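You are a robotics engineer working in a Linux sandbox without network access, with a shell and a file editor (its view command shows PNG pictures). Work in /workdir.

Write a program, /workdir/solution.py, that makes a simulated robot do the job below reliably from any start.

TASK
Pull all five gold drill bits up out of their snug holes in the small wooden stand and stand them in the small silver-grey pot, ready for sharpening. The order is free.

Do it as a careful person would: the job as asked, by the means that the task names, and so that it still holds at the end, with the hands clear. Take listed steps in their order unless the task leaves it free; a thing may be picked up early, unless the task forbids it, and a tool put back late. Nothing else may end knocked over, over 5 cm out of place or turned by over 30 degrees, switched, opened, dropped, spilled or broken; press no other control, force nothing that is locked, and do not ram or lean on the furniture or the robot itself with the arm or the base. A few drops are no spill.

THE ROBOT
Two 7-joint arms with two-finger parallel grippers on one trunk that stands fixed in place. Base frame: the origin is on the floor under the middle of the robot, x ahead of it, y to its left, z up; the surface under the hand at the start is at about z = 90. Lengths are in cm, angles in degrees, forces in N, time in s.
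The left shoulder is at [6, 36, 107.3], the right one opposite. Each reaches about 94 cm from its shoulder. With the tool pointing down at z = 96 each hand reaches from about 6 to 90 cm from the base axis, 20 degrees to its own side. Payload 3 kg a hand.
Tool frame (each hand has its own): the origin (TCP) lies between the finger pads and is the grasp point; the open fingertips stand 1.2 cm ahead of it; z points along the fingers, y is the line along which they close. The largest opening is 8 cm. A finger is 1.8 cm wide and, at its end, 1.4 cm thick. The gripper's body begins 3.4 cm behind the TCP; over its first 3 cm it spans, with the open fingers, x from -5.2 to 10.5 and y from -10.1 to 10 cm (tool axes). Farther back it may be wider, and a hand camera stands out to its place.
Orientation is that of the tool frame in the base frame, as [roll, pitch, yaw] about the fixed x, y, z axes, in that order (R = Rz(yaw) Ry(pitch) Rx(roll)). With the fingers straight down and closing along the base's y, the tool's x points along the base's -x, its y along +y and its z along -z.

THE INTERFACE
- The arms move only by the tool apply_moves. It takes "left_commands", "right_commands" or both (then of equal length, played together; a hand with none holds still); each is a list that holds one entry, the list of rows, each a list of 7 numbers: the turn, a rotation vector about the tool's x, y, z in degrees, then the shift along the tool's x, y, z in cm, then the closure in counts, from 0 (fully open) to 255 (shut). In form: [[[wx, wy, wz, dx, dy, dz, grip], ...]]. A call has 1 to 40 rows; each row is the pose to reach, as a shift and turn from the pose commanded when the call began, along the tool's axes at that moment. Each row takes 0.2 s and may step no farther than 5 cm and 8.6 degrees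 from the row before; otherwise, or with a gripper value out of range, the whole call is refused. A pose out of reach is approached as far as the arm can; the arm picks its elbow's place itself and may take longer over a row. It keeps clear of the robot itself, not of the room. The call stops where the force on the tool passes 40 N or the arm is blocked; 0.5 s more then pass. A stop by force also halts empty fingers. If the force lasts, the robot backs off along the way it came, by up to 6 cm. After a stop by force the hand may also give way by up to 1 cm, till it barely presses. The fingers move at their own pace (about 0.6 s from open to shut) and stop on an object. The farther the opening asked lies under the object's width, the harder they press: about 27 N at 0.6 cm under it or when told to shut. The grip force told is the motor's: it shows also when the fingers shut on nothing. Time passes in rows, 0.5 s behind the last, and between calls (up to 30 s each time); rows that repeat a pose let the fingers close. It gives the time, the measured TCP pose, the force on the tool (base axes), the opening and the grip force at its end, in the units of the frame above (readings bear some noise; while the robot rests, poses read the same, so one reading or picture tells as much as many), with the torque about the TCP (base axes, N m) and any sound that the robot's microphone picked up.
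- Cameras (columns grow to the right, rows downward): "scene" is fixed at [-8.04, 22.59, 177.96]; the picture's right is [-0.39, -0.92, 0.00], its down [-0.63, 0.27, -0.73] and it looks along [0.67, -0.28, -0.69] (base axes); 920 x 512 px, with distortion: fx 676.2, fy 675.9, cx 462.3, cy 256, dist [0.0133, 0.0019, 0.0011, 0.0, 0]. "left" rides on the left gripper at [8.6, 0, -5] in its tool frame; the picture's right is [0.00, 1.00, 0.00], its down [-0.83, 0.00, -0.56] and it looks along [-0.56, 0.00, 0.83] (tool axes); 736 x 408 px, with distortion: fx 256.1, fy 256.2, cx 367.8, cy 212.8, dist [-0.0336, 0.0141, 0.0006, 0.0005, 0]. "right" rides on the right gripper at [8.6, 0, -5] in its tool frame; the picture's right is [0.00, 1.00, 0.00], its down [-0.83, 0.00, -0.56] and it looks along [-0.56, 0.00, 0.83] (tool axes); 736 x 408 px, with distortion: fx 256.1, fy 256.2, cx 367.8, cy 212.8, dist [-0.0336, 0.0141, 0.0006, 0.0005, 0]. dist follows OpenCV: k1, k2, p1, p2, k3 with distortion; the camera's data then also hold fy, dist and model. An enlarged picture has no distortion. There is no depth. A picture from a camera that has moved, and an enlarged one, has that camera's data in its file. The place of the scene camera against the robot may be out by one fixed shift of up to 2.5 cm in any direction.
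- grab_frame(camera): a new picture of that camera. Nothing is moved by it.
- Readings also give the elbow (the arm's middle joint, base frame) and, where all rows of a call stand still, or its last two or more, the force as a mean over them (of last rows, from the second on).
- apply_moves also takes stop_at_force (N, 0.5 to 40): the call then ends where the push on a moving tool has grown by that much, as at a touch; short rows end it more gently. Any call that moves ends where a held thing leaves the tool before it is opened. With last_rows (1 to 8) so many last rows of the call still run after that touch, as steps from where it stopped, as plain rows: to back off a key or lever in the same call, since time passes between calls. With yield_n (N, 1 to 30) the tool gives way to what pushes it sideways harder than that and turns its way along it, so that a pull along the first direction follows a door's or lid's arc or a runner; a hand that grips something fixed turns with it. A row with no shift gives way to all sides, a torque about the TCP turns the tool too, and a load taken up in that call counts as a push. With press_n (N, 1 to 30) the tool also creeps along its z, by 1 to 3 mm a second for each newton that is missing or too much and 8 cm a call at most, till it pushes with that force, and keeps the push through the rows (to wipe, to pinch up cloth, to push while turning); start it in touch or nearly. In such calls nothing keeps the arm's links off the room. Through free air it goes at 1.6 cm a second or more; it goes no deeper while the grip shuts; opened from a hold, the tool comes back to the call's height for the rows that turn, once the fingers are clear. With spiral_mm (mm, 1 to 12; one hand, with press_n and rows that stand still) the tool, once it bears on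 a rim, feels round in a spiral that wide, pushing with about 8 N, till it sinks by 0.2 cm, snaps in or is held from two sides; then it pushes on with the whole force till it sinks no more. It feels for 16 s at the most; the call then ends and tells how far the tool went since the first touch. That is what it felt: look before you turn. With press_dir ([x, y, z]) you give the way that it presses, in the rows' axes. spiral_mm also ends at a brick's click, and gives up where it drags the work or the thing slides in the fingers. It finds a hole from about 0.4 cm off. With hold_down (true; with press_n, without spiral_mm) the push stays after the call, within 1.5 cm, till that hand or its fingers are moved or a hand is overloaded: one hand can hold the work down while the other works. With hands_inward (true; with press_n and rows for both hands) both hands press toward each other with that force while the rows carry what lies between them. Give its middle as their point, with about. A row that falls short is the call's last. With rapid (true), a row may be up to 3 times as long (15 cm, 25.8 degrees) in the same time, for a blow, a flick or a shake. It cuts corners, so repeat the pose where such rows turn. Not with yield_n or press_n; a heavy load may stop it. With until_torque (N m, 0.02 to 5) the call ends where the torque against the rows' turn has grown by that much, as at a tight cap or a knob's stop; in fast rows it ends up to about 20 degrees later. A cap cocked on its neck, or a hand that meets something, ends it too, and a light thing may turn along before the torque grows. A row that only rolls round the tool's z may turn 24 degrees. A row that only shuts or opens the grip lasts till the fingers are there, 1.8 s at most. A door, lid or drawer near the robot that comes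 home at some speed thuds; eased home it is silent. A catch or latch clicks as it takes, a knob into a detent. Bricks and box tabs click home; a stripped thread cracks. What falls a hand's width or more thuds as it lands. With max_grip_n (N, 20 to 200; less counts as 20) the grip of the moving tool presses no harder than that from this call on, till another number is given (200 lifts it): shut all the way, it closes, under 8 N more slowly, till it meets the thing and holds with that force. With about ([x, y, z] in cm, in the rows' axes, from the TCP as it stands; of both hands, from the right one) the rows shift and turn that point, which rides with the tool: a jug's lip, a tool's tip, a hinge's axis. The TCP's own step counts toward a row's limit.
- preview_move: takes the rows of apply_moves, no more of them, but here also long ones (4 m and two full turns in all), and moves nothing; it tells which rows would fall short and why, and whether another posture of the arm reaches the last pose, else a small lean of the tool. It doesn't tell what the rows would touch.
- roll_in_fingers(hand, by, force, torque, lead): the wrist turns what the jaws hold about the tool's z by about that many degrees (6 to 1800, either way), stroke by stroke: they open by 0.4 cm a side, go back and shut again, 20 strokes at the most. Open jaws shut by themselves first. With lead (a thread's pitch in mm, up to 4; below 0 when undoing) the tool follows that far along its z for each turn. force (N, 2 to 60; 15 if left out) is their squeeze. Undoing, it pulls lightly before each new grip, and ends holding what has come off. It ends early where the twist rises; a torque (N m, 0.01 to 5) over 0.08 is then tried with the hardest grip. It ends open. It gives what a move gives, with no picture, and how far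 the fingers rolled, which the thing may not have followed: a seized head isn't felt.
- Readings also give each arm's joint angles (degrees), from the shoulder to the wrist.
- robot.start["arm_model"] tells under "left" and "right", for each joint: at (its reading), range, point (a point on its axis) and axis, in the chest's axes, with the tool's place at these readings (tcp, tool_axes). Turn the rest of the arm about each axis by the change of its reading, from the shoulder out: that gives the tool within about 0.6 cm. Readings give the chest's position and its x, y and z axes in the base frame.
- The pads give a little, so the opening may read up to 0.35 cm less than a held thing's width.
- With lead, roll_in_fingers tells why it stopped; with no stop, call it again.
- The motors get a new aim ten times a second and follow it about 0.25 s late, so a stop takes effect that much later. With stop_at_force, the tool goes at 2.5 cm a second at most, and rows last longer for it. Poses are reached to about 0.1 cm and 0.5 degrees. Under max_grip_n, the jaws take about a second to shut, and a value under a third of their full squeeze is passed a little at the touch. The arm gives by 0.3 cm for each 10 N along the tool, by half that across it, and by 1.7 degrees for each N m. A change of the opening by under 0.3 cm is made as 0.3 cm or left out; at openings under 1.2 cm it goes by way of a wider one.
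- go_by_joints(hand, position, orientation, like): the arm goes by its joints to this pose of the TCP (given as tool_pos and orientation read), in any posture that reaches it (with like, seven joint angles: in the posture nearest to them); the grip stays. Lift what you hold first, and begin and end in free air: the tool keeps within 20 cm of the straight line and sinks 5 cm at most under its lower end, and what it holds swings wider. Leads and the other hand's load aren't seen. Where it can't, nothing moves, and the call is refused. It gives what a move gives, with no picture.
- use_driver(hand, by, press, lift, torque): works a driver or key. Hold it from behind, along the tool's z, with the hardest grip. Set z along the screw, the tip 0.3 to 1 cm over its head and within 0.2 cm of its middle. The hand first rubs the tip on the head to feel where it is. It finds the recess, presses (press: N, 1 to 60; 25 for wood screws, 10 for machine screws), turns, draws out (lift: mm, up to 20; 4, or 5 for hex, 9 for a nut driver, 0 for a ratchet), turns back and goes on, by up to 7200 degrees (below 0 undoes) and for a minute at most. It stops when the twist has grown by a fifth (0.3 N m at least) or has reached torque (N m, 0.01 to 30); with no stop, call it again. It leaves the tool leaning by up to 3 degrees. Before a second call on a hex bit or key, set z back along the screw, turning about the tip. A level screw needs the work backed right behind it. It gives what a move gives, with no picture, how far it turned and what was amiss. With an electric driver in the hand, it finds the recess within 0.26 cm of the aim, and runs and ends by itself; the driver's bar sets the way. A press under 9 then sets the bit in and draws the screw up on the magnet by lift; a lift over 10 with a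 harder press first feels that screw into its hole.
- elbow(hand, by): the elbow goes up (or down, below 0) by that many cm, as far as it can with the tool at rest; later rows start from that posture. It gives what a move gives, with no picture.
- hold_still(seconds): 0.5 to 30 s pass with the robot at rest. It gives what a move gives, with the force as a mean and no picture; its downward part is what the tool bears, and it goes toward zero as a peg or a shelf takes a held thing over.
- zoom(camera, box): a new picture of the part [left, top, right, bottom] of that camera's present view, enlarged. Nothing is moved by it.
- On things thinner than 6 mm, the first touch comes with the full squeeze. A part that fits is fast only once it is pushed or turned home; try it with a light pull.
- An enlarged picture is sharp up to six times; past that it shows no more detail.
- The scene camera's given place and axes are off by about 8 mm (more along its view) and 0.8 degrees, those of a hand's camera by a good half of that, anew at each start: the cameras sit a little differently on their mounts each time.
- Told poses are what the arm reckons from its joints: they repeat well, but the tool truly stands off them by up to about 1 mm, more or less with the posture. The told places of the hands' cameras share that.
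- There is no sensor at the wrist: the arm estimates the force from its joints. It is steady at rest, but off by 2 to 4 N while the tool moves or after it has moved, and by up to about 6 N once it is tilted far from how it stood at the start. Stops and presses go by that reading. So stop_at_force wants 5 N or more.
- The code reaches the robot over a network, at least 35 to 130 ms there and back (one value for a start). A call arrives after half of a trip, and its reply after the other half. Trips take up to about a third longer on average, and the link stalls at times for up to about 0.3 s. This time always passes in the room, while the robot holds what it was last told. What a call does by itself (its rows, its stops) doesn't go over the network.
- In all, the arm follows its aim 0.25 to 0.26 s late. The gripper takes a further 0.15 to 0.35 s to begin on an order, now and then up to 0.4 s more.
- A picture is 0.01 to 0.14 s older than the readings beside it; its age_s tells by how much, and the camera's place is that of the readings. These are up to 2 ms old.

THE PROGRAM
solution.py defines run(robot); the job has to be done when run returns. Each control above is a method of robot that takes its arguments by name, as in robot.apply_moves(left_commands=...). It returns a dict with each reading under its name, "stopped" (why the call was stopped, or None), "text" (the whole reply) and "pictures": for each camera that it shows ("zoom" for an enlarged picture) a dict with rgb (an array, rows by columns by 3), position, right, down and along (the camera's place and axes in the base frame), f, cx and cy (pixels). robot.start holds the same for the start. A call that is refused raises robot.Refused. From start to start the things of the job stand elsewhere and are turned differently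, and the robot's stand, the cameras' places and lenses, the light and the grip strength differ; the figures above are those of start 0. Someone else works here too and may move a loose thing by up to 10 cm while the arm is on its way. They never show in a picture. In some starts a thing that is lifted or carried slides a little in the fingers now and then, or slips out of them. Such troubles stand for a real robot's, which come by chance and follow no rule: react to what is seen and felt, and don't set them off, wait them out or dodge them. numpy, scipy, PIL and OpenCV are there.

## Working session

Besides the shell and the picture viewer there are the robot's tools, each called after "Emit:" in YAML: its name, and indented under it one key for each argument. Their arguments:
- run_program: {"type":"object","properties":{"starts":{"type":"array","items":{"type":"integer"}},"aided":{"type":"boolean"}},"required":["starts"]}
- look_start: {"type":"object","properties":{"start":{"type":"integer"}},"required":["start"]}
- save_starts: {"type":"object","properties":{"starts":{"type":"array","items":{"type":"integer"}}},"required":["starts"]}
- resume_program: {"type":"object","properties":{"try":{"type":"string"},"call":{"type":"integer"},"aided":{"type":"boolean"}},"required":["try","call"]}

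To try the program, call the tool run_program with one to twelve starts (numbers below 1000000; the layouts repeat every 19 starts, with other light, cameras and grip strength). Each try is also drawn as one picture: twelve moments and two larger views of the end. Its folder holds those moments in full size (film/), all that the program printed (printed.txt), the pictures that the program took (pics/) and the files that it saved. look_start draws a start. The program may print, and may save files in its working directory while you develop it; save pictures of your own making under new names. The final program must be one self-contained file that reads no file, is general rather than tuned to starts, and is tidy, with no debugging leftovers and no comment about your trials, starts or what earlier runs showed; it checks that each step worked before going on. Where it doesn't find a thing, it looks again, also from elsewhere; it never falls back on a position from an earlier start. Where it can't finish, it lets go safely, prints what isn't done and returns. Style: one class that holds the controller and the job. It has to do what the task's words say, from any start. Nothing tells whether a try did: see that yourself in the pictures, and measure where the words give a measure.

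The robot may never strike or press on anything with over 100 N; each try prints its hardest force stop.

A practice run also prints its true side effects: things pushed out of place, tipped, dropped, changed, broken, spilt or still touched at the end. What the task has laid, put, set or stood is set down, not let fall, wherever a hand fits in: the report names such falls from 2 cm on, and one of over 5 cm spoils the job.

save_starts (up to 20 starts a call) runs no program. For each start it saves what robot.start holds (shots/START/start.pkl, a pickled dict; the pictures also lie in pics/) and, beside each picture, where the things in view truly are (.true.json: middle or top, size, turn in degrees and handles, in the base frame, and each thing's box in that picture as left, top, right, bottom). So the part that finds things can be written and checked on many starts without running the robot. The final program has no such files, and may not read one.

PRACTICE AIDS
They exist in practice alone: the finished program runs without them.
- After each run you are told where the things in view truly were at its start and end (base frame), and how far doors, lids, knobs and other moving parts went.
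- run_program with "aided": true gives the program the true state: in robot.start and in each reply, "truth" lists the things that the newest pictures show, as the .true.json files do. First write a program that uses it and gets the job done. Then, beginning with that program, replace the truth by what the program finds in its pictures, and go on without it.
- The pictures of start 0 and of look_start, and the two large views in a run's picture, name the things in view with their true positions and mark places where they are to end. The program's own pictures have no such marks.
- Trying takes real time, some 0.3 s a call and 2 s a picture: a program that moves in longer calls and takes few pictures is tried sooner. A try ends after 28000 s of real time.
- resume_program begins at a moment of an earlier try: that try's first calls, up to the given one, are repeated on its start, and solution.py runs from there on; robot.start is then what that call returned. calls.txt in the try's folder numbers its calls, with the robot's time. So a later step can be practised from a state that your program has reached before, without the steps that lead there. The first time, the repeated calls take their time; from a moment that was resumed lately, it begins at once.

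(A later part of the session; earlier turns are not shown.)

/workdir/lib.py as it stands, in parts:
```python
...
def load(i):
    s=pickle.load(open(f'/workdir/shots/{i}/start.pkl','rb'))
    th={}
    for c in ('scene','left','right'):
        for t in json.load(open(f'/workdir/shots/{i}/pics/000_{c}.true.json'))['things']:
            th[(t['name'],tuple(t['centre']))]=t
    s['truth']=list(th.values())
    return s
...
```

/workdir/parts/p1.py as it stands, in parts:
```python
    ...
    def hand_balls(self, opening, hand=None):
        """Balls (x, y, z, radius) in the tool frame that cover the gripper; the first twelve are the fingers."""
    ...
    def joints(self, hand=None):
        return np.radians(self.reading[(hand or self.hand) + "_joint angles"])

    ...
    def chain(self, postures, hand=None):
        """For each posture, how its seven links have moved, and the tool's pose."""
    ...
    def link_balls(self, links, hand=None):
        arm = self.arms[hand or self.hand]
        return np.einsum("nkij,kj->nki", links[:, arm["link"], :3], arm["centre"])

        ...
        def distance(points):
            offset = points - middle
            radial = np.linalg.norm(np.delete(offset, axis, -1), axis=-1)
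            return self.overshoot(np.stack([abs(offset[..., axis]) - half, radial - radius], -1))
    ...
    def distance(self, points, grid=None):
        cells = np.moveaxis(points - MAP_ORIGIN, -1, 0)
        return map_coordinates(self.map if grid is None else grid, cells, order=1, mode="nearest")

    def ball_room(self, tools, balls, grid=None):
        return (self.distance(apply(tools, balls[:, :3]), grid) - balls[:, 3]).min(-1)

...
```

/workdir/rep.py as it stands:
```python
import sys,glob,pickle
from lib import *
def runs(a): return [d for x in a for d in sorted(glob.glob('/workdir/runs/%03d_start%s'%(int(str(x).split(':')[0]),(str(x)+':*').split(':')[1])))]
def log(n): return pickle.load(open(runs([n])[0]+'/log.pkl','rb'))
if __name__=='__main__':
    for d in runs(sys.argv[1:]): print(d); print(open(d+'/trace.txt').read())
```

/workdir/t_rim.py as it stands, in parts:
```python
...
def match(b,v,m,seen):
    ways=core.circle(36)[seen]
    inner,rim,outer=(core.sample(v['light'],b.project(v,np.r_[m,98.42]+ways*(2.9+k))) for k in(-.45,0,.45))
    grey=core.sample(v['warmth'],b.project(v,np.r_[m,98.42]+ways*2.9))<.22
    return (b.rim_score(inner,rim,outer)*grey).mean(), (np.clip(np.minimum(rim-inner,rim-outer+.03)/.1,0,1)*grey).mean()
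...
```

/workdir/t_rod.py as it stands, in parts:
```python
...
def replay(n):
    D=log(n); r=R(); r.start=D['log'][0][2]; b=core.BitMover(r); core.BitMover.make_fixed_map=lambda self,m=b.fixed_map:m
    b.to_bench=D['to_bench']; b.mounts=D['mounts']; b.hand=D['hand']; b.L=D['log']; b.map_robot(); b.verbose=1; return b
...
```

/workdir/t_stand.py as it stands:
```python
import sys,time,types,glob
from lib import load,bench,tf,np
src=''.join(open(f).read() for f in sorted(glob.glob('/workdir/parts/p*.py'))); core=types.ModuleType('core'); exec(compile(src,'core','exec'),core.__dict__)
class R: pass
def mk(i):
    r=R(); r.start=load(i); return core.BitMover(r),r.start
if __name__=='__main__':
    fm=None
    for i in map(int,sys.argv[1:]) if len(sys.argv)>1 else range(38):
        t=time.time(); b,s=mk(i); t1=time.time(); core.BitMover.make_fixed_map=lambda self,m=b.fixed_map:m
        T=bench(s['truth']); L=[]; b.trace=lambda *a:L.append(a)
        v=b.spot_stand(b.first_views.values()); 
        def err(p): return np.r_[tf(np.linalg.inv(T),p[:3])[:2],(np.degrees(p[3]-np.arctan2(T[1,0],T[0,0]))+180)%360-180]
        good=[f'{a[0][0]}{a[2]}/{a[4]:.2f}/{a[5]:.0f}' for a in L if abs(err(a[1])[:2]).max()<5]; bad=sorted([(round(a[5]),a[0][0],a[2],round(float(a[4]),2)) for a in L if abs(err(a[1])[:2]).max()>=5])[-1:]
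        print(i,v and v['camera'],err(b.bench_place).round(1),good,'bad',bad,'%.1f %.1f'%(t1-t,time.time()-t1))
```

```bash
cd /workdir; cat t_ref.py; python rep.py 17:14 | tail -70 | cut -c1-220; python t_ref.py 17:14 | head -40; python t_ref.py 17:13
```

```text
from t_rod import *
b=replay(sys.argv[1]); other=core.HANDS[b.hand=='left']; print(b.hand,'other',b.reading[other+'_tool_pos'],b.reading[other+'_elbow']); print(np.degrees(b.arms[b.hand]['limits']).T)
lo,ol=b.chain(b.joints(other),other); oc=np.vstack([b.link_balls(lo,other)[0],core.apply(ol[0],b.hand_balls(8,other)[:,:3])]); orad=np.r_[b.arms[other]['radius'],b.hand_balls(8,other)[:,3]]
for k,(n,a,o) in enumerate(b.L):
    if n=='go_by_joints' and (isinstance(o,str) or k in map(int,sys.argv[2:])):
        q0=b.joints(); q1=np.radians(a['like']); Q=np.linspace(q0,q1,20); l,t=b.chain(Q); hb=b.hand_balls(1)
        c=np.concatenate([b.link_balls(l),core.apply(t,hb[:,:3])],1); r=np.r_[b.arms[b.hand]['radius'],hb[:,3]]
        gap=(np.linalg.norm(c[:,:,None]-oc,axis=-1)-r[:,None]-orad).min((1,2))
        print(k,'REF' if isinstance(o,str) else 'ok ',np.degrees(q0).round(),np.degrees(q1).round(),'gap %.1f end %.1f'%(gap.min(),gap[-1]),'z',t[[0,-1],2,3].round(),t[:,2,3].min().round(),t[-1,:3,2].round(1))
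    if not isinstance(o,str) and 'left_width' in o: b.reading.update(o)
37 77 pot_in [-24.23  17.64] [-24.37  17.61] 1.01 [-24.37  17.61] 1.02
37 77 potted [0.8] [-22.68  17.18]
37 77 plan [-0.  -0.  10.2] 0.42 5.67 [-1.49 -0.61  2.71 -1.34  2.96  1.56]
37 77 plan [-4.31 -0.    9.24] 0.4 7.35 [-2.14 -1.48  2.98 -0.95  1.61 -3.36]
37 77 plan [ 4.31 -0.    9.24] 0.64 6.9 [-0.73  1.39  3.17  4.82 -1.51 -0.64]
37 77 plan [-7.21 -0.    7.21] 1.42 5.13 [ 0.81  0.65 -0.51  0.02  1.63  1.55]
37 77 plan [ 7.21 -0.    7.21] 1.41 5.25 [ 0.53 -0.18  0.5  -0.4  -1.52 -0.6 ]
37 77 plan [-9.24 -0.    4.31] 3.59 4.94 [ 0.21 -1.23 -0.05 -0.64  1.62 -0.79]
41 97 grip 1.0 0.69 [-4.2  4.   0.1] [ -0.04   2.95 100.99]
42 99 standing 9.23 [-1.18  1.42  2.98 -0.43  0.12  2.95]
45 106 pot_in [-24.3  17.6] [-24.39  17.55] 0.98 [-24.39  17.56] 0.96
49 113 down 0.0 2.81 [-3.8  1.7 -2.8]
51 118 look 0.25 [-17.33  18.42 113.04]
53 120 pot_in [-24.3  17.6] [-24.3   17.59] 0.96 [-24.31  17.59] 0.96
53 120 look 0.32 [-17.89  20.49 115.09]
55 123 pot_in [-24.3  17.6] [-24.29  17.65] 0.95 [-24.29  17.64] 0.94
55 123 potted [0.75 0.71] [-23.54  17.02 -24.6   16.78]
55 123 plan [-0. -0. 11.] 0.24 6.48 [-1.92  0.8   3.1   0.36  3.39 -0.94]
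55 123 plan [-4.65 -0.    9.97] 0.45 4.64 [ 1.77  1.37  1.11 -0.12  1.63 -0.54]
55 123 plan [ 4.65 -0.    9.97] 0.51 5.59 [-1.88  0.6   3.13  3.16 -2.77  1.52]
55 123 plan [-7.78 -0.    7.78] 0.53 3.16 [ 2.05  1.17 -0.09  0.2   1.62 -0.3 ]
55 123 plan [ 7.78 -0.    7.78] 1.64 3.29 [ 1.81  1.04 -0.33 -0.12 -1.52 -0.92]
61 145 grip 1.0 0.8 [-5.9  3.3 -1.2] [  0.02  -0.1  101.78]
62 148 standing 3.15 [ 2.26  1.29  0.74  0.07  1.6  -0.94]
64 150 standing 3.33 [ 1.81  1.04  0.8   0.22  1.6  -0.22]
66 152 standing 3.49 [ 1.76  1.15  2.11  0.94  1.6  -3.01]
68 154 standing 3.33 [ 1.67  0.99 -0.26  0.24  1.63 -0.64]
70 156 standing 3.3 [ 1.57  0.89 -0.56  0.09  1.62 -1.23]
72 159 standing 3.27 [ 2.27  1.28  0.81  0.36  1.59 -3.46]
74 161 standing 3.34 [ 1.44  0.83 -0.27 -0.29  1.62 -0.2 ]
76 163 standing 3.09 [ 2.6   1.53  1.18  0.16  1.62 -1.88]
78 165 standing 3.77 [ 1.56  1.12  0.1  -0.43  1.63 -1.04]
83 192 back [ 0.11  0.37 -4.33]
86 197 plan [-0.  -0.  11.8] 0.56 5.96 [-2.44  1.35  4.61  1.92 -3.04 -1.03]
86 197 plan [-4.99 -0.   10.69] 0.4 4.98 [ 1.75  1.16  2.48  0.44  1.63 -0.15]
86 197 plan [ 4.99 -0.   10.69] 0.55 5.64 [-1.8   0.18  3.34  3.99 -2.7  -1.43]
86 197 plan [-8.34 -0.    8.34] 0.5 3.75 [ 2.11  1.38  0.77 -0.11  1.59 -0.68]
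86 197 plan [ 8.34 -0.    8.34] 2.29 4.53 [ 1.46  0.91  0.07  0.38 -1.52 -0.07]
86 197 plan [-10.69  -0.     4.99] 2.74 4.46 [ 1.76  1.13  0.1  -0.11  1.49 -0.5 ]
90 216 grip 1.0 0.87 [-4.6  4.6  0. ] [  0.01  -3.03 102.58]
91 219 standing 3.85 [ 2.01  1.3   0.06  0.19  1.62 -0.75]
93 222 standing 3.84 [ 1.58  1.07  1.2  -0.16  1.63 -0.4 ]
95 224 standing 3.84 [ 1.71  1.1   0.64 -0.3   1.62 -0.34]
97 226 standing 3.87 [ 1.57  0.99 -0.12 -0.    1.63 -0.39]
99 228 standing 3.87 [ 1.89  1.21  0.19 -0.4   1.62 -2.65]
101 230 standing 3.84 [ 1.36  0.87 -0.39  0.54  1.62 -0.77]
103 232 standing 3.82 [ 1.63  1.11  1.35 -0.06  1.59 -0.74]
105 234 standing 3.87 [ 2.07  1.33 -0.11 -0.02  1.62 -0.08]
107 236 standing 3.85 [ 2.1   1.33 -0.29 -0.4   1.62 -0.62]
112 263 back [ 0.39  0.09 -4.29]
115 268 plan [-0.  -0.  12.6] 1.16 6.44 [-1.39  0.79  3.25  0.41 -1.51 -0.09]
115 268 plan [-5.32 -0.   11.42] 0.68 5.25 [-2.35  0.65  2.27  1.88  0.35 -0.43]
115 268 plan [ 5.32 -0.   11.42] 0.53 5.02 [-1.6   0.45  2.86  2.65 -2.79 -1.65]
115 268 plan [-8.91 -0.    8.91] 0.48 4.56 [ 2.54  1.79  0.48  0.22  1.62 -0.67]
115 268 plan [ 8.91 -0.    8.91] 1.16 5.03 [ 1.67  1.18  0.09  0.35 -1.52 -0.59]
115 268 plan [-11.42  -0.     5.32] 1.43 5.45 [ 1.34  0.96 -0.21  0.42  1.48 -0.47]
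115 268 plan [-12.55  -0.     1.1 ] 1.95 5.71 [ 1.61  1.19 -0.16 -0.4   1.42 -0.88]
119 287 grip 1.0 0.96 [-5.   3.5  0.8] [ -0.01  -6.   103.4 ]
120 290 standing 4.56 [ 1.22  0.86  0.31 -0.3   1.62 -0.76]
122 292 standing 4.51 [ 1.58  1.18  0.73 -0.25  1.58 -1.16]
124 295 standing 4.51 [ 1.67  1.32  0.67 -0.56  1.59 -0.2 ]
126 297 standing 4.54 [ 1.84  1.51  0.69 -0.63  1.62 -0.6 ]
128 299 standing 3.86 [-1.3   0.83  1.14 -0.61  1.64 -0.9 ]
130 301 standing 4.45 [ 1.65  1.3   1.04 -0.43  1.59 -0.6 ]
132 303 standing 4.63 [ 1.91  1.36 -0.03 -0.26  1.62 -0.38]
134 305 standing 4.63 [ 1.84  1.29  0.14 -0.05  1.62 -0.53]
136 306 standing 4.63 [ 1.3   0.91 -0.58  0.23  1.62 -0.21]
141 STOP apply_moves stopped in row 3 (right hand): it sank and bears again, or is held from two sides; the commanded pose is now the measured one
141 322 back [-0.3  -0.1  -4.21]

right other [51.7, 12.9, 126.58] [9.29, 34.0, 139.7]
[[-164.  -99. -164.    6. -164.  -33. -209.]
 [ 164.   99.  164.  174.  164.  179.  119.]]
63 REF [ 21.  53.  17.  41. -54. 110. -65.] [ 22.  47.  10.  35. -13. 120. -18.] gap 1.6 end 1.7 z [109. 114.] 109.0 [-0.3 -0.2 -0.9]
65 REF [ 26.  61.  12.  24. -53. 115. -71.] [ 32.  51.  -9.  29.  23. 133.  17.] gap -2.8 end -2.2 z [110. 115.] 109.0 [-0.6 -0.1 -0.8]
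67 REF [ 27.  61.  10.  24. -52. 115. -71.] [ 27.  54.   6.  26. -15. 125. -17.] gap -1.4 end -1.4 z [110. 111.] 110.0 [-0.3 -0.3 -0.9]
69 REF [ 27.  61.  10.  24. -52. 115. -71.] [ 29.  46.  18.  38.  -8. 125.  -6.] gap -6.8 end -6.2 z [111. 114.] 110.0 [-0.4 -0.2 -0.9]
71 REF [ 27.  60.  10.  25. -51. 114. -71.] [ 28.  46.  13.  36.  -5. 120.  -6.] gap -5.7 end -5.7 z [111. 115.] 111.0 [-0.3 -0.2 -0.9]
73 REF [ 29.  61.   5.  23. -47. 114. -72.] [ 25.  52.   1.  31.   3. 128.   7.] gap 1.1 end 1.7 z [111. 110.] 109.0 [-0.5 -0.2 -0.8]
75 REF [ 29.  59.   4.  27. -46. 113. -71.] [ 41.  43. -16.  41.  13. 126.  -3.] gap -6.1 end -6.1 z [111. 115.] 111.0 [-0.4 -0.2 -0.9]
77 REF [ 29.  59.   3.  26. -45. 114. -71.] [ 22.  52.  16.  29. -16. 127.  -8.] gap 0.3 end 0.7 z [111. 113.] 110.0 [-0.4 -0.3 -0.9]
79 REF [ 30.  59.   2.  27. -44. 113. -71.] [ 45.  44. -31.  46.  36. 131.  14.] gap -5.6 end -4.5 z [111. 114.] 109.0 [-0.6 -0.1 -0.8]
92 REF [ 26.  52.  -2.  40. -39. 109. -67.] [ 34.  42.  -8.  40.  14. 133.   2.] gap -3.9 end -3.9 z [110. 117.] 110.0 [-0.6 -0.2 -0.8]
94 REF [ 29.  59.  -6.  27. -37. 114. -71.] [ 27.  53.   3.  26. -18. 121. -40.] gap 0.1 end 0.1 z [111. 113.] 111.0 [-0.2 -0.4 -0.9]
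96 REF [ 30.  58. -10.  28. -33. 113. -71.] [ 31.  51. -14.  23.   6. 127. -14.] gap -0.3 end -0.2 z [111. 117.] 111.0 [-0.3 -0.2 -0.9]
98 REF [ 30.  58. -12.  28. -32. 113. -71.] [ 31.  48.  -5.  34. -10. 119. -35.] gap -2.3 end -2.3 z [112. 114.] 112.0 [-0.2 -0.4 -0.9]
100 REF [ 32.  58. -16.  27. -29. 113. -72.] [ 35.  48. -12.  32.  -5. 121. -33.] gap -3.2 end -3.2 z [112. 115.] 112.0 [-0.2 -0.4 -0.9]
102 REF [ 34.  58. -23.  30. -23. 112. -72.] [ 40.  47. -19.  36.   7. 126. -20.] gap -5.3 end -5.3 z [112. 114.] 112.0 [-0.4 -0.3 -0.9]
104 REF [ 36.  59. -31.  29. -17. 111. -74.] [ 35.  52. -32.  29.  18. 125. -23.] gap 0.4 end 0.5 z [112. 114.] 112.0 [-0.3 -0.2 -0.9]
106 REF [ 36.  60. -32.  27. -15. 112. -75.] [ 46.  47. -37.  41.  35. 134.   5.] gap -5.1 end -4.8 z [112. 115.] 111.0 [-0.6 -0.1 -0.8]
108 REF [ 36.  60. -32.  27. -15. 112. -75.] [ 43.  51. -28.  34.   3. 116. -39.] gap -4.4 end -4.4 z [112. 113.] 112.0 [-0.1 -0.4 -0.9]
121 REF [ 36.  47. -24.  52. -25. 100. -72.] [ 37.  43. -25.  40.  16. 121.   3.] gap -0.4 end -0.4 z [111. 117.] 111.0 [-0.3 -0.2 -0.9]
123 REF [ 35.  48. -25.  45. -25. 104. -74.] [ 35.  49. -16.  35.  22. 128.   6.] gap -3.1 end -3.1 z [114. 112.] 110.0 [-0.5 -0.1 -0.8]
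125 REF [ 32.  55. -25.  29. -24. 112. -79.] [ 35.  50. -16.  33.  24. 131.   0.] gap -3.1 end -3.1 z [117. 113.] 112.0 [-0.6 -0.1 -0.8]
127 REF [ 31.  58. -27.  23. -23. 115. -81.] [ 30.  51. -23.  25.  20. 136.  -8.] gap 2.9 end 3.1 z [117. 117.] 115.0 [-0.5 -0.1 -0.9]
129 REF [ 31.  57. -27.  24. -23. 114. -81.] [ 32.  51. -20.  25.  49. 142.  30.] gap 0.7 end 1.3 z [118. 120.] 114.0 [-0.7  0.1 -0.7]
131 REF [ 33.  55. -29.  28. -21. 113. -80.] [ 29.  50. -22.  28.   5. 123. -20.] gap 4.6 end 4.9 z [118. 116.] 116.0 [-0.3 -0.3 -0.9]
133 REF [ 33.  56. -29.  27. -21. 113. -80.] [ 39.  48. -29.  35.  23. 127. -20.] gap -2.4 end -2.4 z [118. 114.] 114.0 [-0.4 -0.2 -0.9]
135 REF [ 33.  56. -30.  27. -21. 113. -80.] [ 35.  46. -25.  37.  24. 127.  -1.] gap 0.7 end 0.8 z [118. 116.] 115.0 [-0.5 -0.1 -0.9]
137 REF [ 33.  56. -30.  27. -21. 113. -81.] [ 43.  48. -33.  33.  18. 130. -16.] gap -5.1 end -5.1 z [118. 116.] 116.0 [-0.4 -0.3 -0.9]
left other [48.55, 0.31, 124.7] [12.41, -30.61, 138.9]
[[-164.  -99. -164.    6. -164.  -33. -209.]
 [ 164.   99.  164.  174.  164.  179.  119.]]
99 REF [ 86. -10. -84. 104. -35. 116. -60.] [ 90.  18. -92. 112. -23. 119. -24.] gap 7.8 end 7.8 z [118. 116.] 116.0 [-0.2  0.9 -0.4]
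```

```bash
cd /workdir; python rep.py 17:14 | head -40 | cut -c1-200; cat t_rod.py | head -40; python - <<'E'
import pickle,numpy as np
L=pickle.load(open('runs/017_start14/log.pkl','rb'))['log']
for k,(n,a,o) in enumerate(L[:66]):
    if n in('go_by_joints',): print(k,n,a['hand'],np.round(a['position'],1),np.round(a['orientation']), o if isinstance(o,str) else (o['left_tool_pos'],o['left_elbow'],o['right_elbow'],o['time']))
E
```

```text
/workdir/runs/017_start14
0 0 spot 64.99
1 5 look 0.75 [-15.48  -4.54 125.09]
4 10 spot 70.05
4 10 look 0.49 [ -5.03  -1.67 112.12]
6 14 stand [ 74.97 -15.92   0.    -0.  ] [ 0.28 -0.22 -0.14 -0.01  0.    0.01] [77. 89.]
6 14 look 0.78 [  0.29   5.13 111.88]
9 21 stand [ 75.01 -16.03   0.    -0.  ] [ 0.39 -0.06 -0.02 -0.    0.    0.01] [76. 92. 60.]
9 21 look 0.46 [ -1.46   5.69 110.62]
11 24 stand [ 75.02 -16.04  -0.     0.  ] [ 0.34 -0.06 -0.02  0.    0.01  0.01] [74. 90. 62. 94.]
11 24 posts [1.96 1.87 1.88 1.82 1.76 0.53 0.48]
11 24 idle 15.6
11 24 park 0.25 [ 0.13 49.95 21.39  0.73] 44.99
13 28 look 0.25 [-14.92  21.61 119.49]
15 31 pot_in [-24.32  17.6 ] [-24.24  17.65] 1.16 [-24.25  17.65] 1.16
15 31 look 0.36 [-21.06  20.42 114.6 ]
17 34 confirm [-24.23  17.64] [1.15 1.06]
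17 34 plan [-0.  -0.   9.7] 0.34 4.5 [-1.32 -0.1   3.66 -0.05  1.62  1.2 ]
17 34 plan [-4.1  -0.    8.79] 0.5 3.7 [ 1.48  2.52  2.79 -0.12  1.63  0.44]
17 34 plan [ 4.1  -0.    8.79] 0.47 4.44 [-0.85  0.99  2.51 -0.5  -1.47  1.55]
17 34 plan [-6.86 -0.    6.86] 1.74 1.87 [ 2.03 -0.09 -0.09 -0.02  1.62 -0.09]
17 34 plan [ 6.86 -0.    6.86] 1.08 1.81 [ 1.73 -0.04 -0.04 -0.62 -1.52 -0.61]
22 53 grip 1.0 0.49 [-1.5  3.2  2. ] [ -0.01   6.03 100.46]
23 56 standing 1.66 [ 1.75 -0.33  0.05 -0.2  -1.52 -1.73]
26 59 pot_in [-24.23  17.64] [-24.35  17.57] 0.97 [-24.35  17.57] 0.97
31 67 down 0.0 0.0 [-5.6  2.8  2.5]
33 72 look 0.46 [-23.05  19.69 117.34]
35 74 pot_in [-24.23  17.64] [-24.29  17.59] 0.98 [-24.29  17.6 ] 0.98
35 74 look 0.43 [-23.71  16.95 117.24]
37 77 pot_in [-24.23  17.64] [-24.37  17.61] 1.01 [-24.37  17.61] 1.02
37 77 potted [0.8] [-22.68  17.18]
37 77 plan [-0.  -0.  10.2] 0.42 5.67 [-1.49 -0.61  2.71 -1.34  2.96  1.56]
37 77 plan [-4.31 -0.    9.24] 0.4 7.35 [-2.14 -1.48  2.98 -0.95  1.61 -3.36]
37 77 plan [ 4.31 -0.    9.24] 0.64 6.9 [-0.73  1.39  3.17  4.82 -1.51 -0.64]
37 77 plan [-7.21 -0.    7.21] 1.42 5.13 [ 0.81  0.65 -0.51  0.02  1.63  1.55]
37 77 plan [ 7.21 -0.    7.21] 1.41 5.25 [ 0.53 -0.18  0.5  -0.4  -1.52 -0.6 ]
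37 77 plan [-9.24 -0.    4.31] 3.59 4.94 [ 0.21 -1.23 -0.05 -0.64  1.62 -0.79]
41 97 grip 1.0 0.69 [-4.2  4.   0.1] [ -0.04   2.95 100.99]
42 99 standing 9.23 [-1.18  1.42  2.98 -0.43  0.12  2.95]
45 106 pot_in [-24.3  17.6] [-24.39  17.55] 0.98 [-24.39  17.56] 0.96
from t_stand import *
from rep import log
from overlay import sheet,cv2
def replay(n):
    D=log(n); r=R(); r.start=D['log'][0][2]; b=core.BitMover(r); core.BitMover.make_fixed_map=lambda self,m=b.fixed_map:m
    b.to_bench=D['to_bench']; b.mounts=D['mounts']; b.hand=D['hand']; b.L=D['log']; b.map_robot(); b.verbose=1; return b
def view(b,k):
    for n,a,o in b.L[:k]:
        if not isinstance(o,str) and 'left_width' in o: b.reading.update(o)
    b.robot.grab_frame=lambda camera:b.L[k][2]; v=b.snap(b.L[k][1]['camera']); v['rgb']=b.L[k][2]['pictures'][v['camera']]['rgb']; return v
def truth(b,k): return {(t['name'][0],min(t['size'])):(tf(b.to_bench,t['centre']),t['tilt']) for t in b.L[k][2]['truth'] if t['name'] in('drill bit','brush pot')}
def show(b,v,at,s=2,h=75):
    im=cv2.resize(v['rgb'],None,fx=s,fy=s,interpolation=cv2.INTER_CUBIC)
    for bit in b.bits:
        if bit['ends'] is not None and bit['where']!='stand': p=np.int32((b.project(v,bit['ends'])+.5)*s); cv2.line(im,tuple(p[0]),tuple(p[1]),(0,255,0),1)
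    c=np.int32(b.project(v,np.array([at]))[0]*s).clip(h*s,None); return im[c[1]-h*s:c[1]+h*s,c[0]-h*s:c[0]+h*s]
if __name__=='__main__':
    ims=[]
    for n,k1,k2,ds in(('9:7',76,85,(.6,.7,.8,.9)),('9:3',68,82,(.6,.7,.8)),('9:10',88,100,(.6,.7,.8,.9))):
        b=replay(n); T=truth(b,k1); b.pot=[p[:2] for k,(p,t) in T.items() if k[0]=='b'][0]
        b.bits=[dict(diameter=d,length=core.bit_length(d),where='pot',ends=np.array([np.r_[b.pot,90.4],np.r_[b.pot,100]])) for d in ds]
        v1=view(b,k1); k2=max(k for k in range(k2+1) if b.L[k][0]=='grab_frame'); b.held=dict(in_hand=np.array([[0,0,12.],[0,0,-1]])); v2=view(b,k2)
        b.pot,sh=b.fit_pot([v1,v2],b.pot); t=time.time(); b.fit_potted([v1,v2]); print(sh,[(T['d',d][0][:2].round(1).tolist(),T['d',d][1]) for d in ds[::-1]],time.time()-t)
        ims+=[show(b,v,np.r_[b.pot,98],h=55) for v in(v1,v2)]
    sheet(ims,6)
2 go_by_joints right [ 43.3 -18.4 126. ] [-179.    1.  -84.] ([51.7, 12.91, 126.58], [9.29, 34.0, 139.7], [-1.0, -36.29, 139.2], 8.2)
3 go_by_joints right [ 59.3 -21.2 125.1] [-173.  -10.  -38.] ([51.7, 12.91, 126.58], [9.29, 34.0, 139.7], [9.29, -34.99, 139.79], 10.3)
5 go_by_joints right [ 70.3 -17.1 112.1] [166. -13.  17.] ([51.7, 12.91, 126.58], [9.29, 34.0, 139.7], [20.61, -31.08, 136.11], 13.8)
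7 go_by_joints right [ 72.7 -14.  111.6] [-166.    2.  -85.] ([51.69, 12.91, 126.58], [9.29, 34.0, 139.7], [22.7, -29.93, 134.69], 17.9)
8 go_by_joints right [ 75.3 -10.8 111.9] [164.  12. 173.] ([51.69, 12.9, 126.58], [9.29, 34.0, 139.7], [24.59, -28.31, 133.01], 20.8)
10 go_by_joints right [ 73.6 -10.3 110.6] [-179.  -12.  108.] ([51.69, 12.91, 126.58], [9.29, 34.0, 139.7], [29.1, -27.79, 128.89], 24.5)
12 go_by_joints left [ 55.5  42.5 128.7] [-180.    0. -138.] ([55.54, 42.42, 128.61], [8.89, 37.32, 139.81], [29.0, -27.8, 129.01], 28.1)
14 go_by_joints right [ 60.1   5.5 119.5] [-179.   -2.  133.] ([55.52, 42.36, 128.71], [8.89, 37.32, 139.81], [23.0, -22.98, 132.0], 31.1)
16 go_by_joints right [ 53.9   4.3 114.6] [-176.   -6. -166.] ([55.53, 42.43, 128.7], [8.89, 37.32, 139.81], [19.41, -25.4, 135.1], 34.0)
19 go_by_joints right [ 68.9  -3.  111.1] [ 159.   28. -102.] ([55.53, 42.42, 128.71], [8.89, 37.32, 139.81], [28.5, -27.0, 129.21], 46.0)
20 go_by_joints right [ 75. -10. 108.] [-180.   45.  -76.] ([55.52, 42.4, 128.71], [9.0, 37.32, 139.81], [31.21, -28.9, 126.92], 47.7)
24 go_by_joints right [ 63.   -4.5 112.1] [-175.   39.  -26.] ([55.49, 42.44, 128.72], [8.9, 37.31, 139.79], [28.99, -25.8, 128.2], 57.8)
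25 go_by_joints right [ 52.4   1.3 110.6] [-180.   45.    3.] ([55.49, 42.41, 128.73], [8.9, 37.31, 139.79], [27.72, -21.6, 127.01], 59.0)
27 go_by_joints right [ 51.3   2.6 111.4] [179.  44.   5.] ([55.58, 42.32, 128.7], [9.0, 37.3, 139.8], [27.21, -21.0, 127.1], 60.1)
28 go_by_joints right [ 52.4   1.3 110.6] [-180.   45.    3.] ([55.51, 42.39, 128.7], [8.89, 37.3, 139.8], [27.69, -21.72, 127.09], 61.0)
34 go_by_joints right [ 51.9   3.6 117.3] [-172.   24.   37.] ([55.52, 42.36, 128.69], [8.99, 37.3, 139.79], [23.19, -21.61, 131.0], 74.0)
36 go_by_joints right [ 51.3   0.9 117.2] [160.  13. -23.] ([55.54, 42.37, 128.69], [8.9, 37.33, 139.8], [20.59, -22.2, 133.01], 76.7)
39 go_by_joints right [ 75.  -13.  108.5] [-180.    0.  -98.] ([55.54, 42.38, 128.68], [9.0, 37.29, 139.8], [28.1, -23.22, 127.68], 91.4)
43 go_by_joints right [ 67.3  -7.7 111.9] [ 176.  -11. -174.] ([55.54, 42.39, 128.68], [9.0, 37.29, 139.8], [25.19, -21.08, 129.1], 103.0)
44 go_by_joints right [ 57.7   1.4 112.8] [-161.   -6.   97.] ([55.53, 42.4, 128.68], [8.91, 37.31, 139.81], [20.4, -15.4, 128.2], 105.9)
46 go_by_joints right [ 57.7   1.4 112.8] [-161.   -6.   97.] ([55.53, 42.4, 128.68], [8.91, 37.31, 139.81], [20.4, -15.4, 128.2], 107.0)
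52 go_by_joints right [ 57.7   2.4 113. ] [-170.  -10.  129.] ([55.53, 42.4, 128.68], [9.0, 37.31, 139.8], [18.8, -16.01, 129.7], 120.0)
54 go_by_joints right [ 57.1   4.4 115.1] [-180.   -7. -143.] ([55.52, 42.39, 128.69], [9.0, 37.31, 139.8], [17.33, -16.9, 131.3], 123.3)
57 go_by_joints right [ 63.3  -1.2 109.2] [-168.  -25. -121.] ([55.53, 42.39, 128.68], [9.01, 37.29, 139.8], [24.01, -17.11, 126.91], 136.6)
58 go_by_joints right [ 71.1  -9.4 108.2] [-171.  -41. -102.] ([55.56, 42.37, 128.67], [9.01, 37.29, 139.8], [29.79, -19.98, 122.8], 138.2)
59 go_by_joints right [ 75.  -16.  109.3] [-180.  -45.  -89.] ([55.55, 42.38, 128.67], [9.01, 37.29, 139.8], [33.1, -23.21, 120.42], 139.8)
63 go_by_joints right [ 66.6  -9.2 114. ] [ 179.  -22. -135.] it found no way there; nothing moved
65 go_by_joints right [ 5.700e+01 -1.000e-01  1.146e+02] [ 172.  -35. -159.] it found no way there; nothing moved
```

```bash
cd /workdir; cat t_stand.py | head -20; cat rep.py; ls runs | tail -40; cat > t_ref2.py <<'E'
from t_rod import *
import glob,re
rows=[]
for d in sorted(glob.glob('runs/01[2-9]_start*')+glob.glob('runs/02*_start*')):
    m=re.match(r'runs/(\d+)_start(\d+)',d); n=f'{int(m[1])}:{m[2]}'
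    try: b=replay(n)
    except Exception as e: continue
    W=b.hand
    for k,(nm,a,o) in enumerate(b.L):
        if nm=='go_by_joints' and a['hand']==W and k>12:
            q0=b.joints(); q1=np.radians(a['like']); Q=np.linspace(q0,q1,12); l,t=b.chain(Q)
            c=b.link_balls(l); arm=b.arms[W]; g=b.distance(c,b.fixed_map)-arm['radius']
            gl=[g[:,arm['link']==j].min() for j in (1,2,3,4,5)]
            hb=b.hand_balls(1); gh=b.ball_room(t,hb,b.fixed_map)
            ge=g[-1,arm['link']>0].min(); gs=g[0,arm['link']>0].min()
            rows.append((n,k,isinstance(o,str),np.round(gl,1),round(gs,1),round(ge,1),gh.min().round(1),gh[-1].round(1),np.degrees(q1).round()))
        if not isinstance(o,str) and 'left_width' in o: b.reading.update(o)
print(len(rows))
for r in rows:
    if r[2]: print(*r)
print()
for r in sorted([r for r in rows if not r[2]],key=lambda r:r[3].min())[:25]: print(*r)
E
python t_ref2.py 2>&1 | grep -v '^/work'
```

```text
import sys,time,types,glob
from lib import load,bench,tf,np
src=''.join(open(f).read() for f in sorted(glob.glob('/workdir/parts/p*.py'))); core=types.ModuleType('core'); exec(compile(src,'core','exec'),core.__dict__)
class R: pass
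def mk(i):
    r=R(); r.start=load(i); return core.BitMover(r),r.start
if __name__=='__main__':
    fm=None
    for i in map(int,sys.argv[1:]) if len(sys.argv)>1 else range(38):
        t=time.time(); b,s=mk(i); t1=time.time(); core.BitMover.make_fixed_map=lambda self,m=b.fixed_map:m
        T=bench(s['truth']); L=[]; b.trace=lambda *a:L.append(a)
        v=b.spot_stand(b.first_views.values()); 
        def err(p): return np.r_[tf(np.linalg.inv(T),p[:3])[:2],(np.degrees(p[3]-np.arctan2(T[1,0],T[0,0]))+180)%360-180]
        good=[f'{a[0][0]}{a[2]}/{a[4]:.2f}/{a[5]:.0f}' for a in L if abs(err(a[1])[:2]).max()<5]; bad=sorted([(round(a[5]),a[0][0],a[2],round(float(a[4]),2)) for a in L if abs(err(a[1])[:2]).max()>=5])[-1:]
        print(i,v and v['camera'],err(b.bench_place).round(1),good,'bad',bad,'%.1f %.1f'%(t1-t,time.time()-t1))
import sys,glob,pickle
from lib import *
def runs(a): return [d for x in a for d in sorted(glob.glob('/workdir/runs/%03d_start%s'%(int(str(x).split(':')[0]),(str(x)+':*').split(':')[1])))]
def log(n): return pickle.load(open(runs([n])[0]+'/log.pkl','rb'))
if __name__=='__main__':
    for d in runs(sys.argv[1:]): print(d); print(open(d+'/trace.txt').read())
008_start0
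009_start1
009_start10
009_start2
009_start3
009_start4
009_start5
009_start6
009_start7
009_start8
009_start9
010_start11
010_start12
010_start13
010_start14
010_start15
010_start16
010_start17
010_start18
011_start11
012_start11
013_start12
013_start13
013_start14
013_start15
013_start16
013_start17
013_start18
013_start2
013_start8
014_start2
015_start13
016_start12
016_start14
016_start15
017_start13
017_start14
017_start15
017_start3
017_start8
760
16:14 44 True [6.7 7.2 3.8 5.5 7.6] 5.4 3.8 8.1 8.1 [ 12.  52.  27.  35. -24. 124. -39.]
16:14 50 True [6.7 7.5 3.1 7.  7.6] 4.5 3.1 3.9 4.1 [ 14.  42.   8.  57.  39. 126.  45.]
16:14 53 True [6.7 7.5 3.7 7.  7.6] 3.7 3.7 5.9 5.9 [ 17.  51.  11.  35.  24. 138.  33.]
16:14 56 True [6.7 7.1 4.1 6.  3.9] 3.9 4.1 8.1 8.1 [ 16.  55.  21.  17.  10. 144.  38.]
16:14 84 True [6.7 6.2 3.2 6.6 7.6] 5.4 3.2 8.1 8.1 [ 15.  56.  22.  26. -22. 127.  -1.]
16:14 86 True [6.7 5.5 3.  5.6 7.6] 5.1 3.0 8.1 8.1 [ 16.  59.  28.  25. -29. 123. -22.]
16:14 88 True [6.7 5.9 2.5 5.7 7.6] 5.2 2.5 7.1 7.1 [ 11.  55.  22.  32. -23. 104. -30.]
16:14 90 True [6.7 6.9 4.1 5.7 7.6] 5.2 4.1 8.1 8.1 [ 17.  56.  21.  29. -29. 120. -34.]
16:14 92 True [6.7 7.2 4.1 5.9 7.6] 5.5 4.1 8.1 8.1 [ 16.  54.  17.  33. -24. 124. -12.]
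16:14 95 True [6.7 7.1 3.  7.  5.4] 3.0 3.4 3.3 5.3 [ 13.  50.  22.  40.  18. 133.  24.]
16:14 97 True [6.7 7.3 2.9 7.  4. ] 2.9 3.4 4.0 4.0 [ 10.  48.  29.  47.  20. 130.  51.]
16:14 130 True [6.7 7.4 2.9 6.4 6.8] 5.1 2.9 8.1 8.1 [ 10.  44.  25.  40.  11. 124.  26.]
16:14 132 True [6.7 6.2 3.1 7.  7.6] 4.7 3.1 5.2 5.2 [ 13.  56.  26.  34.  24. 136.  56.]
16:14 134 True [6.7 7.4 2.7 7.  7.6] 5.3 2.7 8.1 8.1 [ 13.  48.  14.  39.  26. 125.  37.]
16:14 138 True [6.7 5.8 3.1 7.  7.6] 4.1 3.1 6.5 6.7 [ 12.  57.  34.  33.  22. 132.  61.]
16:14 166 True [6.7 7.5 3.8 7.  7.6] 6.7 4.0 7.6 7.6 [14. 36. 10. 68. 43. 95. 62.]
17:13 99 True [6.7 7.5 7.  6.1 2.8] 6.4 2.8 2.6 2.8 [ 90.  18. -92. 112. -23. 119. -24.]
17:14 63 True [6.7 7.5 6.3 6.6 7.6] 6.3 6.4 8.1 8.1 [ 22.  47.  10.  35. -13. 120. -18.]
17:14 65 True [6.7 7.4 5.3 5.2 7.6] 5.2 6.7 6.9 6.9 [ 32.  51.  -9.  29.  23. 133.  17.]
17:14 67 True [6.7 7.5 5.4 5.2 7.6] 5.2 6.7 8.1 8.1 [ 27.  54.   6.  26. -15. 125. -17.]
17:14 69 True [6.7 7.5 5.5 5.3 7.6] 5.3 6.7 6.8 6.9 [ 29.  46.  18.  38.  -8. 125.  -6.]
17:14 71 True [6.7 7.5 5.7 5.4 7.6] 5.4 6.7 8.1 8.1 [ 28.  46.  13.  36.  -5. 120.  -6.]
17:14 73 True [6.7 7.5 5.7 5.2 7.6] 5.2 6.5 8.1 8.1 [ 25.  52.   1.  31.   3. 128.   7.]
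17:14 75 True [6.7 7.5 6.2 5.8 7.6] 5.8 6.7 7.3 7.3 [ 41.  43. -16.  41.  13. 126.  -3.]
17:14 77 True [6.7 7.5 6.1 5.6 7.6] 5.6 6.7 8.1 8.1 [ 22.  52.  16.  29. -16. 127.  -8.]
17:14 79 True [6.7 7.5 6.4 5.8 7.6] 5.8 6.7 5.5 5.9 [ 45.  44. -31.  46.  36. 131.  14.]
17:14 92 True [6.7 7.5 6.7 7.  7.6] 6.7 6.7 6.5 6.6 [ 34.  42.  -8.  40.  14. 133.   2.]
17:14 94 True [6.7 7.5 5.6 6.6 7.6] 5.6 6.7 8.1 8.1 [ 27.  53.   3.  26. -18. 121. -40.]
17:14 96 True [6.7 7.5 6.1 6.6 4.8] 6.1 4.8 8.1 8.1 [ 31.  51. -14.  23.   6. 127. -14.]
17:14 98 True [6.7 7.5 6.3 6.6 7.6] 6.3 6.7 8.1 8.1 [ 31.  48.  -5.  34. -10. 119. -35.]
17:14 100 True [6.7 7.5 6.7 6.8 7.1] 6.7 6.7 8.1 8.1 [ 35.  48. -12.  32.  -5. 121. -33.]
17:14 102 True [6.7 7.5 7.  6.9 7.6] 6.7 6.7 8.1 8.1 [ 40.  47. -19.  36.   7. 126. -20.]
17:14 104 True [6.7 7.5 6.6 6.5 7.6] 6.5 6.7 8.1 8.1 [ 35.  52. -32.  29.  18. 125. -23.]
17:14 106 True [6.7 7.5 6.3 6.2 7.6] 6.2 6.7 5.5 5.5 [ 46.  47. -37.  41.  35. 134.   5.]
17:14 108 True [6.7 7.5 6.3 6.2 7.6] 6.2 6.7 8.1 8.1 [ 43.  51. -28.  34.   3. 116. -39.]
17:14 121 True [6.7 7.5 7.  7.  5.1] 6.7 5.1 8.1 8.1 [ 37.  43. -25.  40.  16. 121.   3.]
17:14 123 True [6.7 7.5 7.  7.  7.6] 6.7 6.7 7.2 7.2 [ 35.  49. -16.  35.  22. 128.   6.]
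17:14 125 True [6.7 7.5 6.7 7.  7.6] 6.7 6.7 6.7 6.7 [ 35.  50. -16.  33.  24. 131.   0.]
17:14 127 True [6.7 7.5 6.  7.  6.6] 6.1 6.0 8.1 8.1 [ 30.  51. -23.  25.  20. 136.  -8.]
17:14 129 True [6.7 7.5 6.3 7.  7.2] 6.3 6.7 8.1 8.1 [ 32.  51. -20.  25.  49. 142.  30.]
17:14 131 True [6.7 7.5 5.5 7.  6.3] 6.7 5.5 8.1 8.1 [ 29.  50. -22.  28.   5. 123. -20.]
17:14 133 True [6.7 7.5 6.9 7.  7.6] 6.7 6.7 8.1 8.1 [ 39.  48. -29.  35.  23. 127. -20.]
17:14 135 True [6.7 7.5 6.9 7.  7.4] 6.7 6.7 8.1 8.1 [ 35.  46. -25.  37.  24. 127.  -1.]
17:14 137 True [6.7 7.5 6.9 7.  7.2] 6.7 6.7 8.1 8.1 [ 43.  48. -33.  33.  18. 130. -16.]

13:12 77 False [ 6.7  7.5  7.   3.  -0.1] -0.1 3.7 8.1 8.1 [-71.  38. -30.  54.  23.  94. -42.]
13:14 119 False [6.7 7.2 1.5 7.  7.6] 1.5 2.7 2.3 5.8 [   8.   43.   28.   56.   17.  116. -141.]
13:14 187 False [6.7 6.3 1.5 7.  7.6] 1.5 3.0 3.8 7.2 [   4.   39.   37.   55.   13.  120. -136.]
13:14 262 False [6.7 7.5 1.6 6.8 4.3] 1.6 4.3 2.1 8.1 [  -0.   16.   29.   77.    7.  103. -128.]
13:14 113 False [6.7 7.5 1.7 6.9 7.6] 3.3 1.7 2.4 2.4 [   1.   33.   32.   77.   17.  103. -142.]
13:14 201 False [6.7 6.4 1.7 7.  7.6] 1.7 2.3 3.1 3.9 [   6.   45.   34.   58.   11.  116. -134.]
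13:14 247 False [6.7 6.4 1.7 7.  7.6] 1.7 2.9 3.8 7.9 [   6.   41.   32.   55.   18.  114. -142.]
13:14 160 False [6.7 7.3 1.8 7.  7.6] 1.8 1.9 2.8 3.2 [  -0.   37.   36.   72.   15.  106. -142.]
13:14 181 False [6.7 6.7 1.8 7.  7.6] 3.2 1.8 3.8 3.8 [   2.   42.   37.   65.   11.  111. -142.]
13:14 241 False [6.7 6.5 1.8 7.  7.6] 1.8 1.8 3.2 3.8 [   2.   43.   39.   63.    9.  112. -133.]
16:14 100 False [6.7 7.5 7.  7.  1.8] 1.8 5.3 5.3 5.6 [ 42.  58. -66.  36.  19.  98. -84.]
13:14 154 False [6.7 7.5 1.9 7.  7.6] 2.6 1.9 2.5 3.0 [   1.   35.   34.   73.   15.  105. -145.]
13:14 166 False [6.7 7.2 1.9 7.  7.6] 1.9 2.6 3.2 3.8 [   4.   36.   29.   69.   19.  109. -149.]
13:14 188 False [6.7 7.2 1.9 7.  7.6] 3.0 1.9 3.2 3.2 [  -1.   38.   38.   71.   13.  106. -141.]
13:14 195 False [6.7 6.7 1.9 6.9 7.4] 2.8 1.9 3.1 3.1 [   2.   42.   37.   63.   10.  114. -139.]
13:14 255 False [6.7 7.5 1.9 6.9 3.1] 3.1 1.9 2.1 2.1 [   1.   30.   31.   80.   19.  100. -149.]
13:14 140 False [6.7 6.5 2.  7.  7.6] 2.0 2.9 3.5 4.8 [   7.   40.   29.   57.   17.  120. -145.]
13:14 194 False [6.7 7.2 2.  6.9 7.5] 2.0 2.8 3.2 8.1 [   3.   39.   38.   53.   14.  124. -124.]
13:14 235 False [6.7 6.6 2.  7.  7.6] 3.0 2.0 3.3 3.3 [   3.   43.   36.   62.   10.  115. -138.]
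13:14 134 False [6.7 6.6 2.1 7.  7.6] 2.7 2.1 3.7 3.7 [   5.   44.   35.   59.   10.  116. -137.]
13:14 254 False [6.7 6.8 2.1 6.8 3.2] 2.1 3.2 4.0 8.1 [  11.   17.   11.   77.   18.   93. -137.]
13:2 100 False [6.7 7.5 6.8 2.8 2.1] 6.7 2.1 8.1 8.1 [-7. 39.  4. 55. -2. 85. 85.]
17:8 112 False [6.7 7.5 7.  5.9 2.1] 6.7 2.1 8.1 8.1 [ 18.  31.  -5.  70.   3.  80. -77.]
13:14 57 False [6.7 7.5 2.2 7.  7.6] 2.9 2.8 1.7 1.7 [   2.   26.   27.   85.   23.   97. -147.]
13:14 65 False [6.7 6.6 2.2 6.3 7. ] 2.7 2.2 3.8 3.8 [   5.   45.   35.   59.   10.  116. -135.]
```

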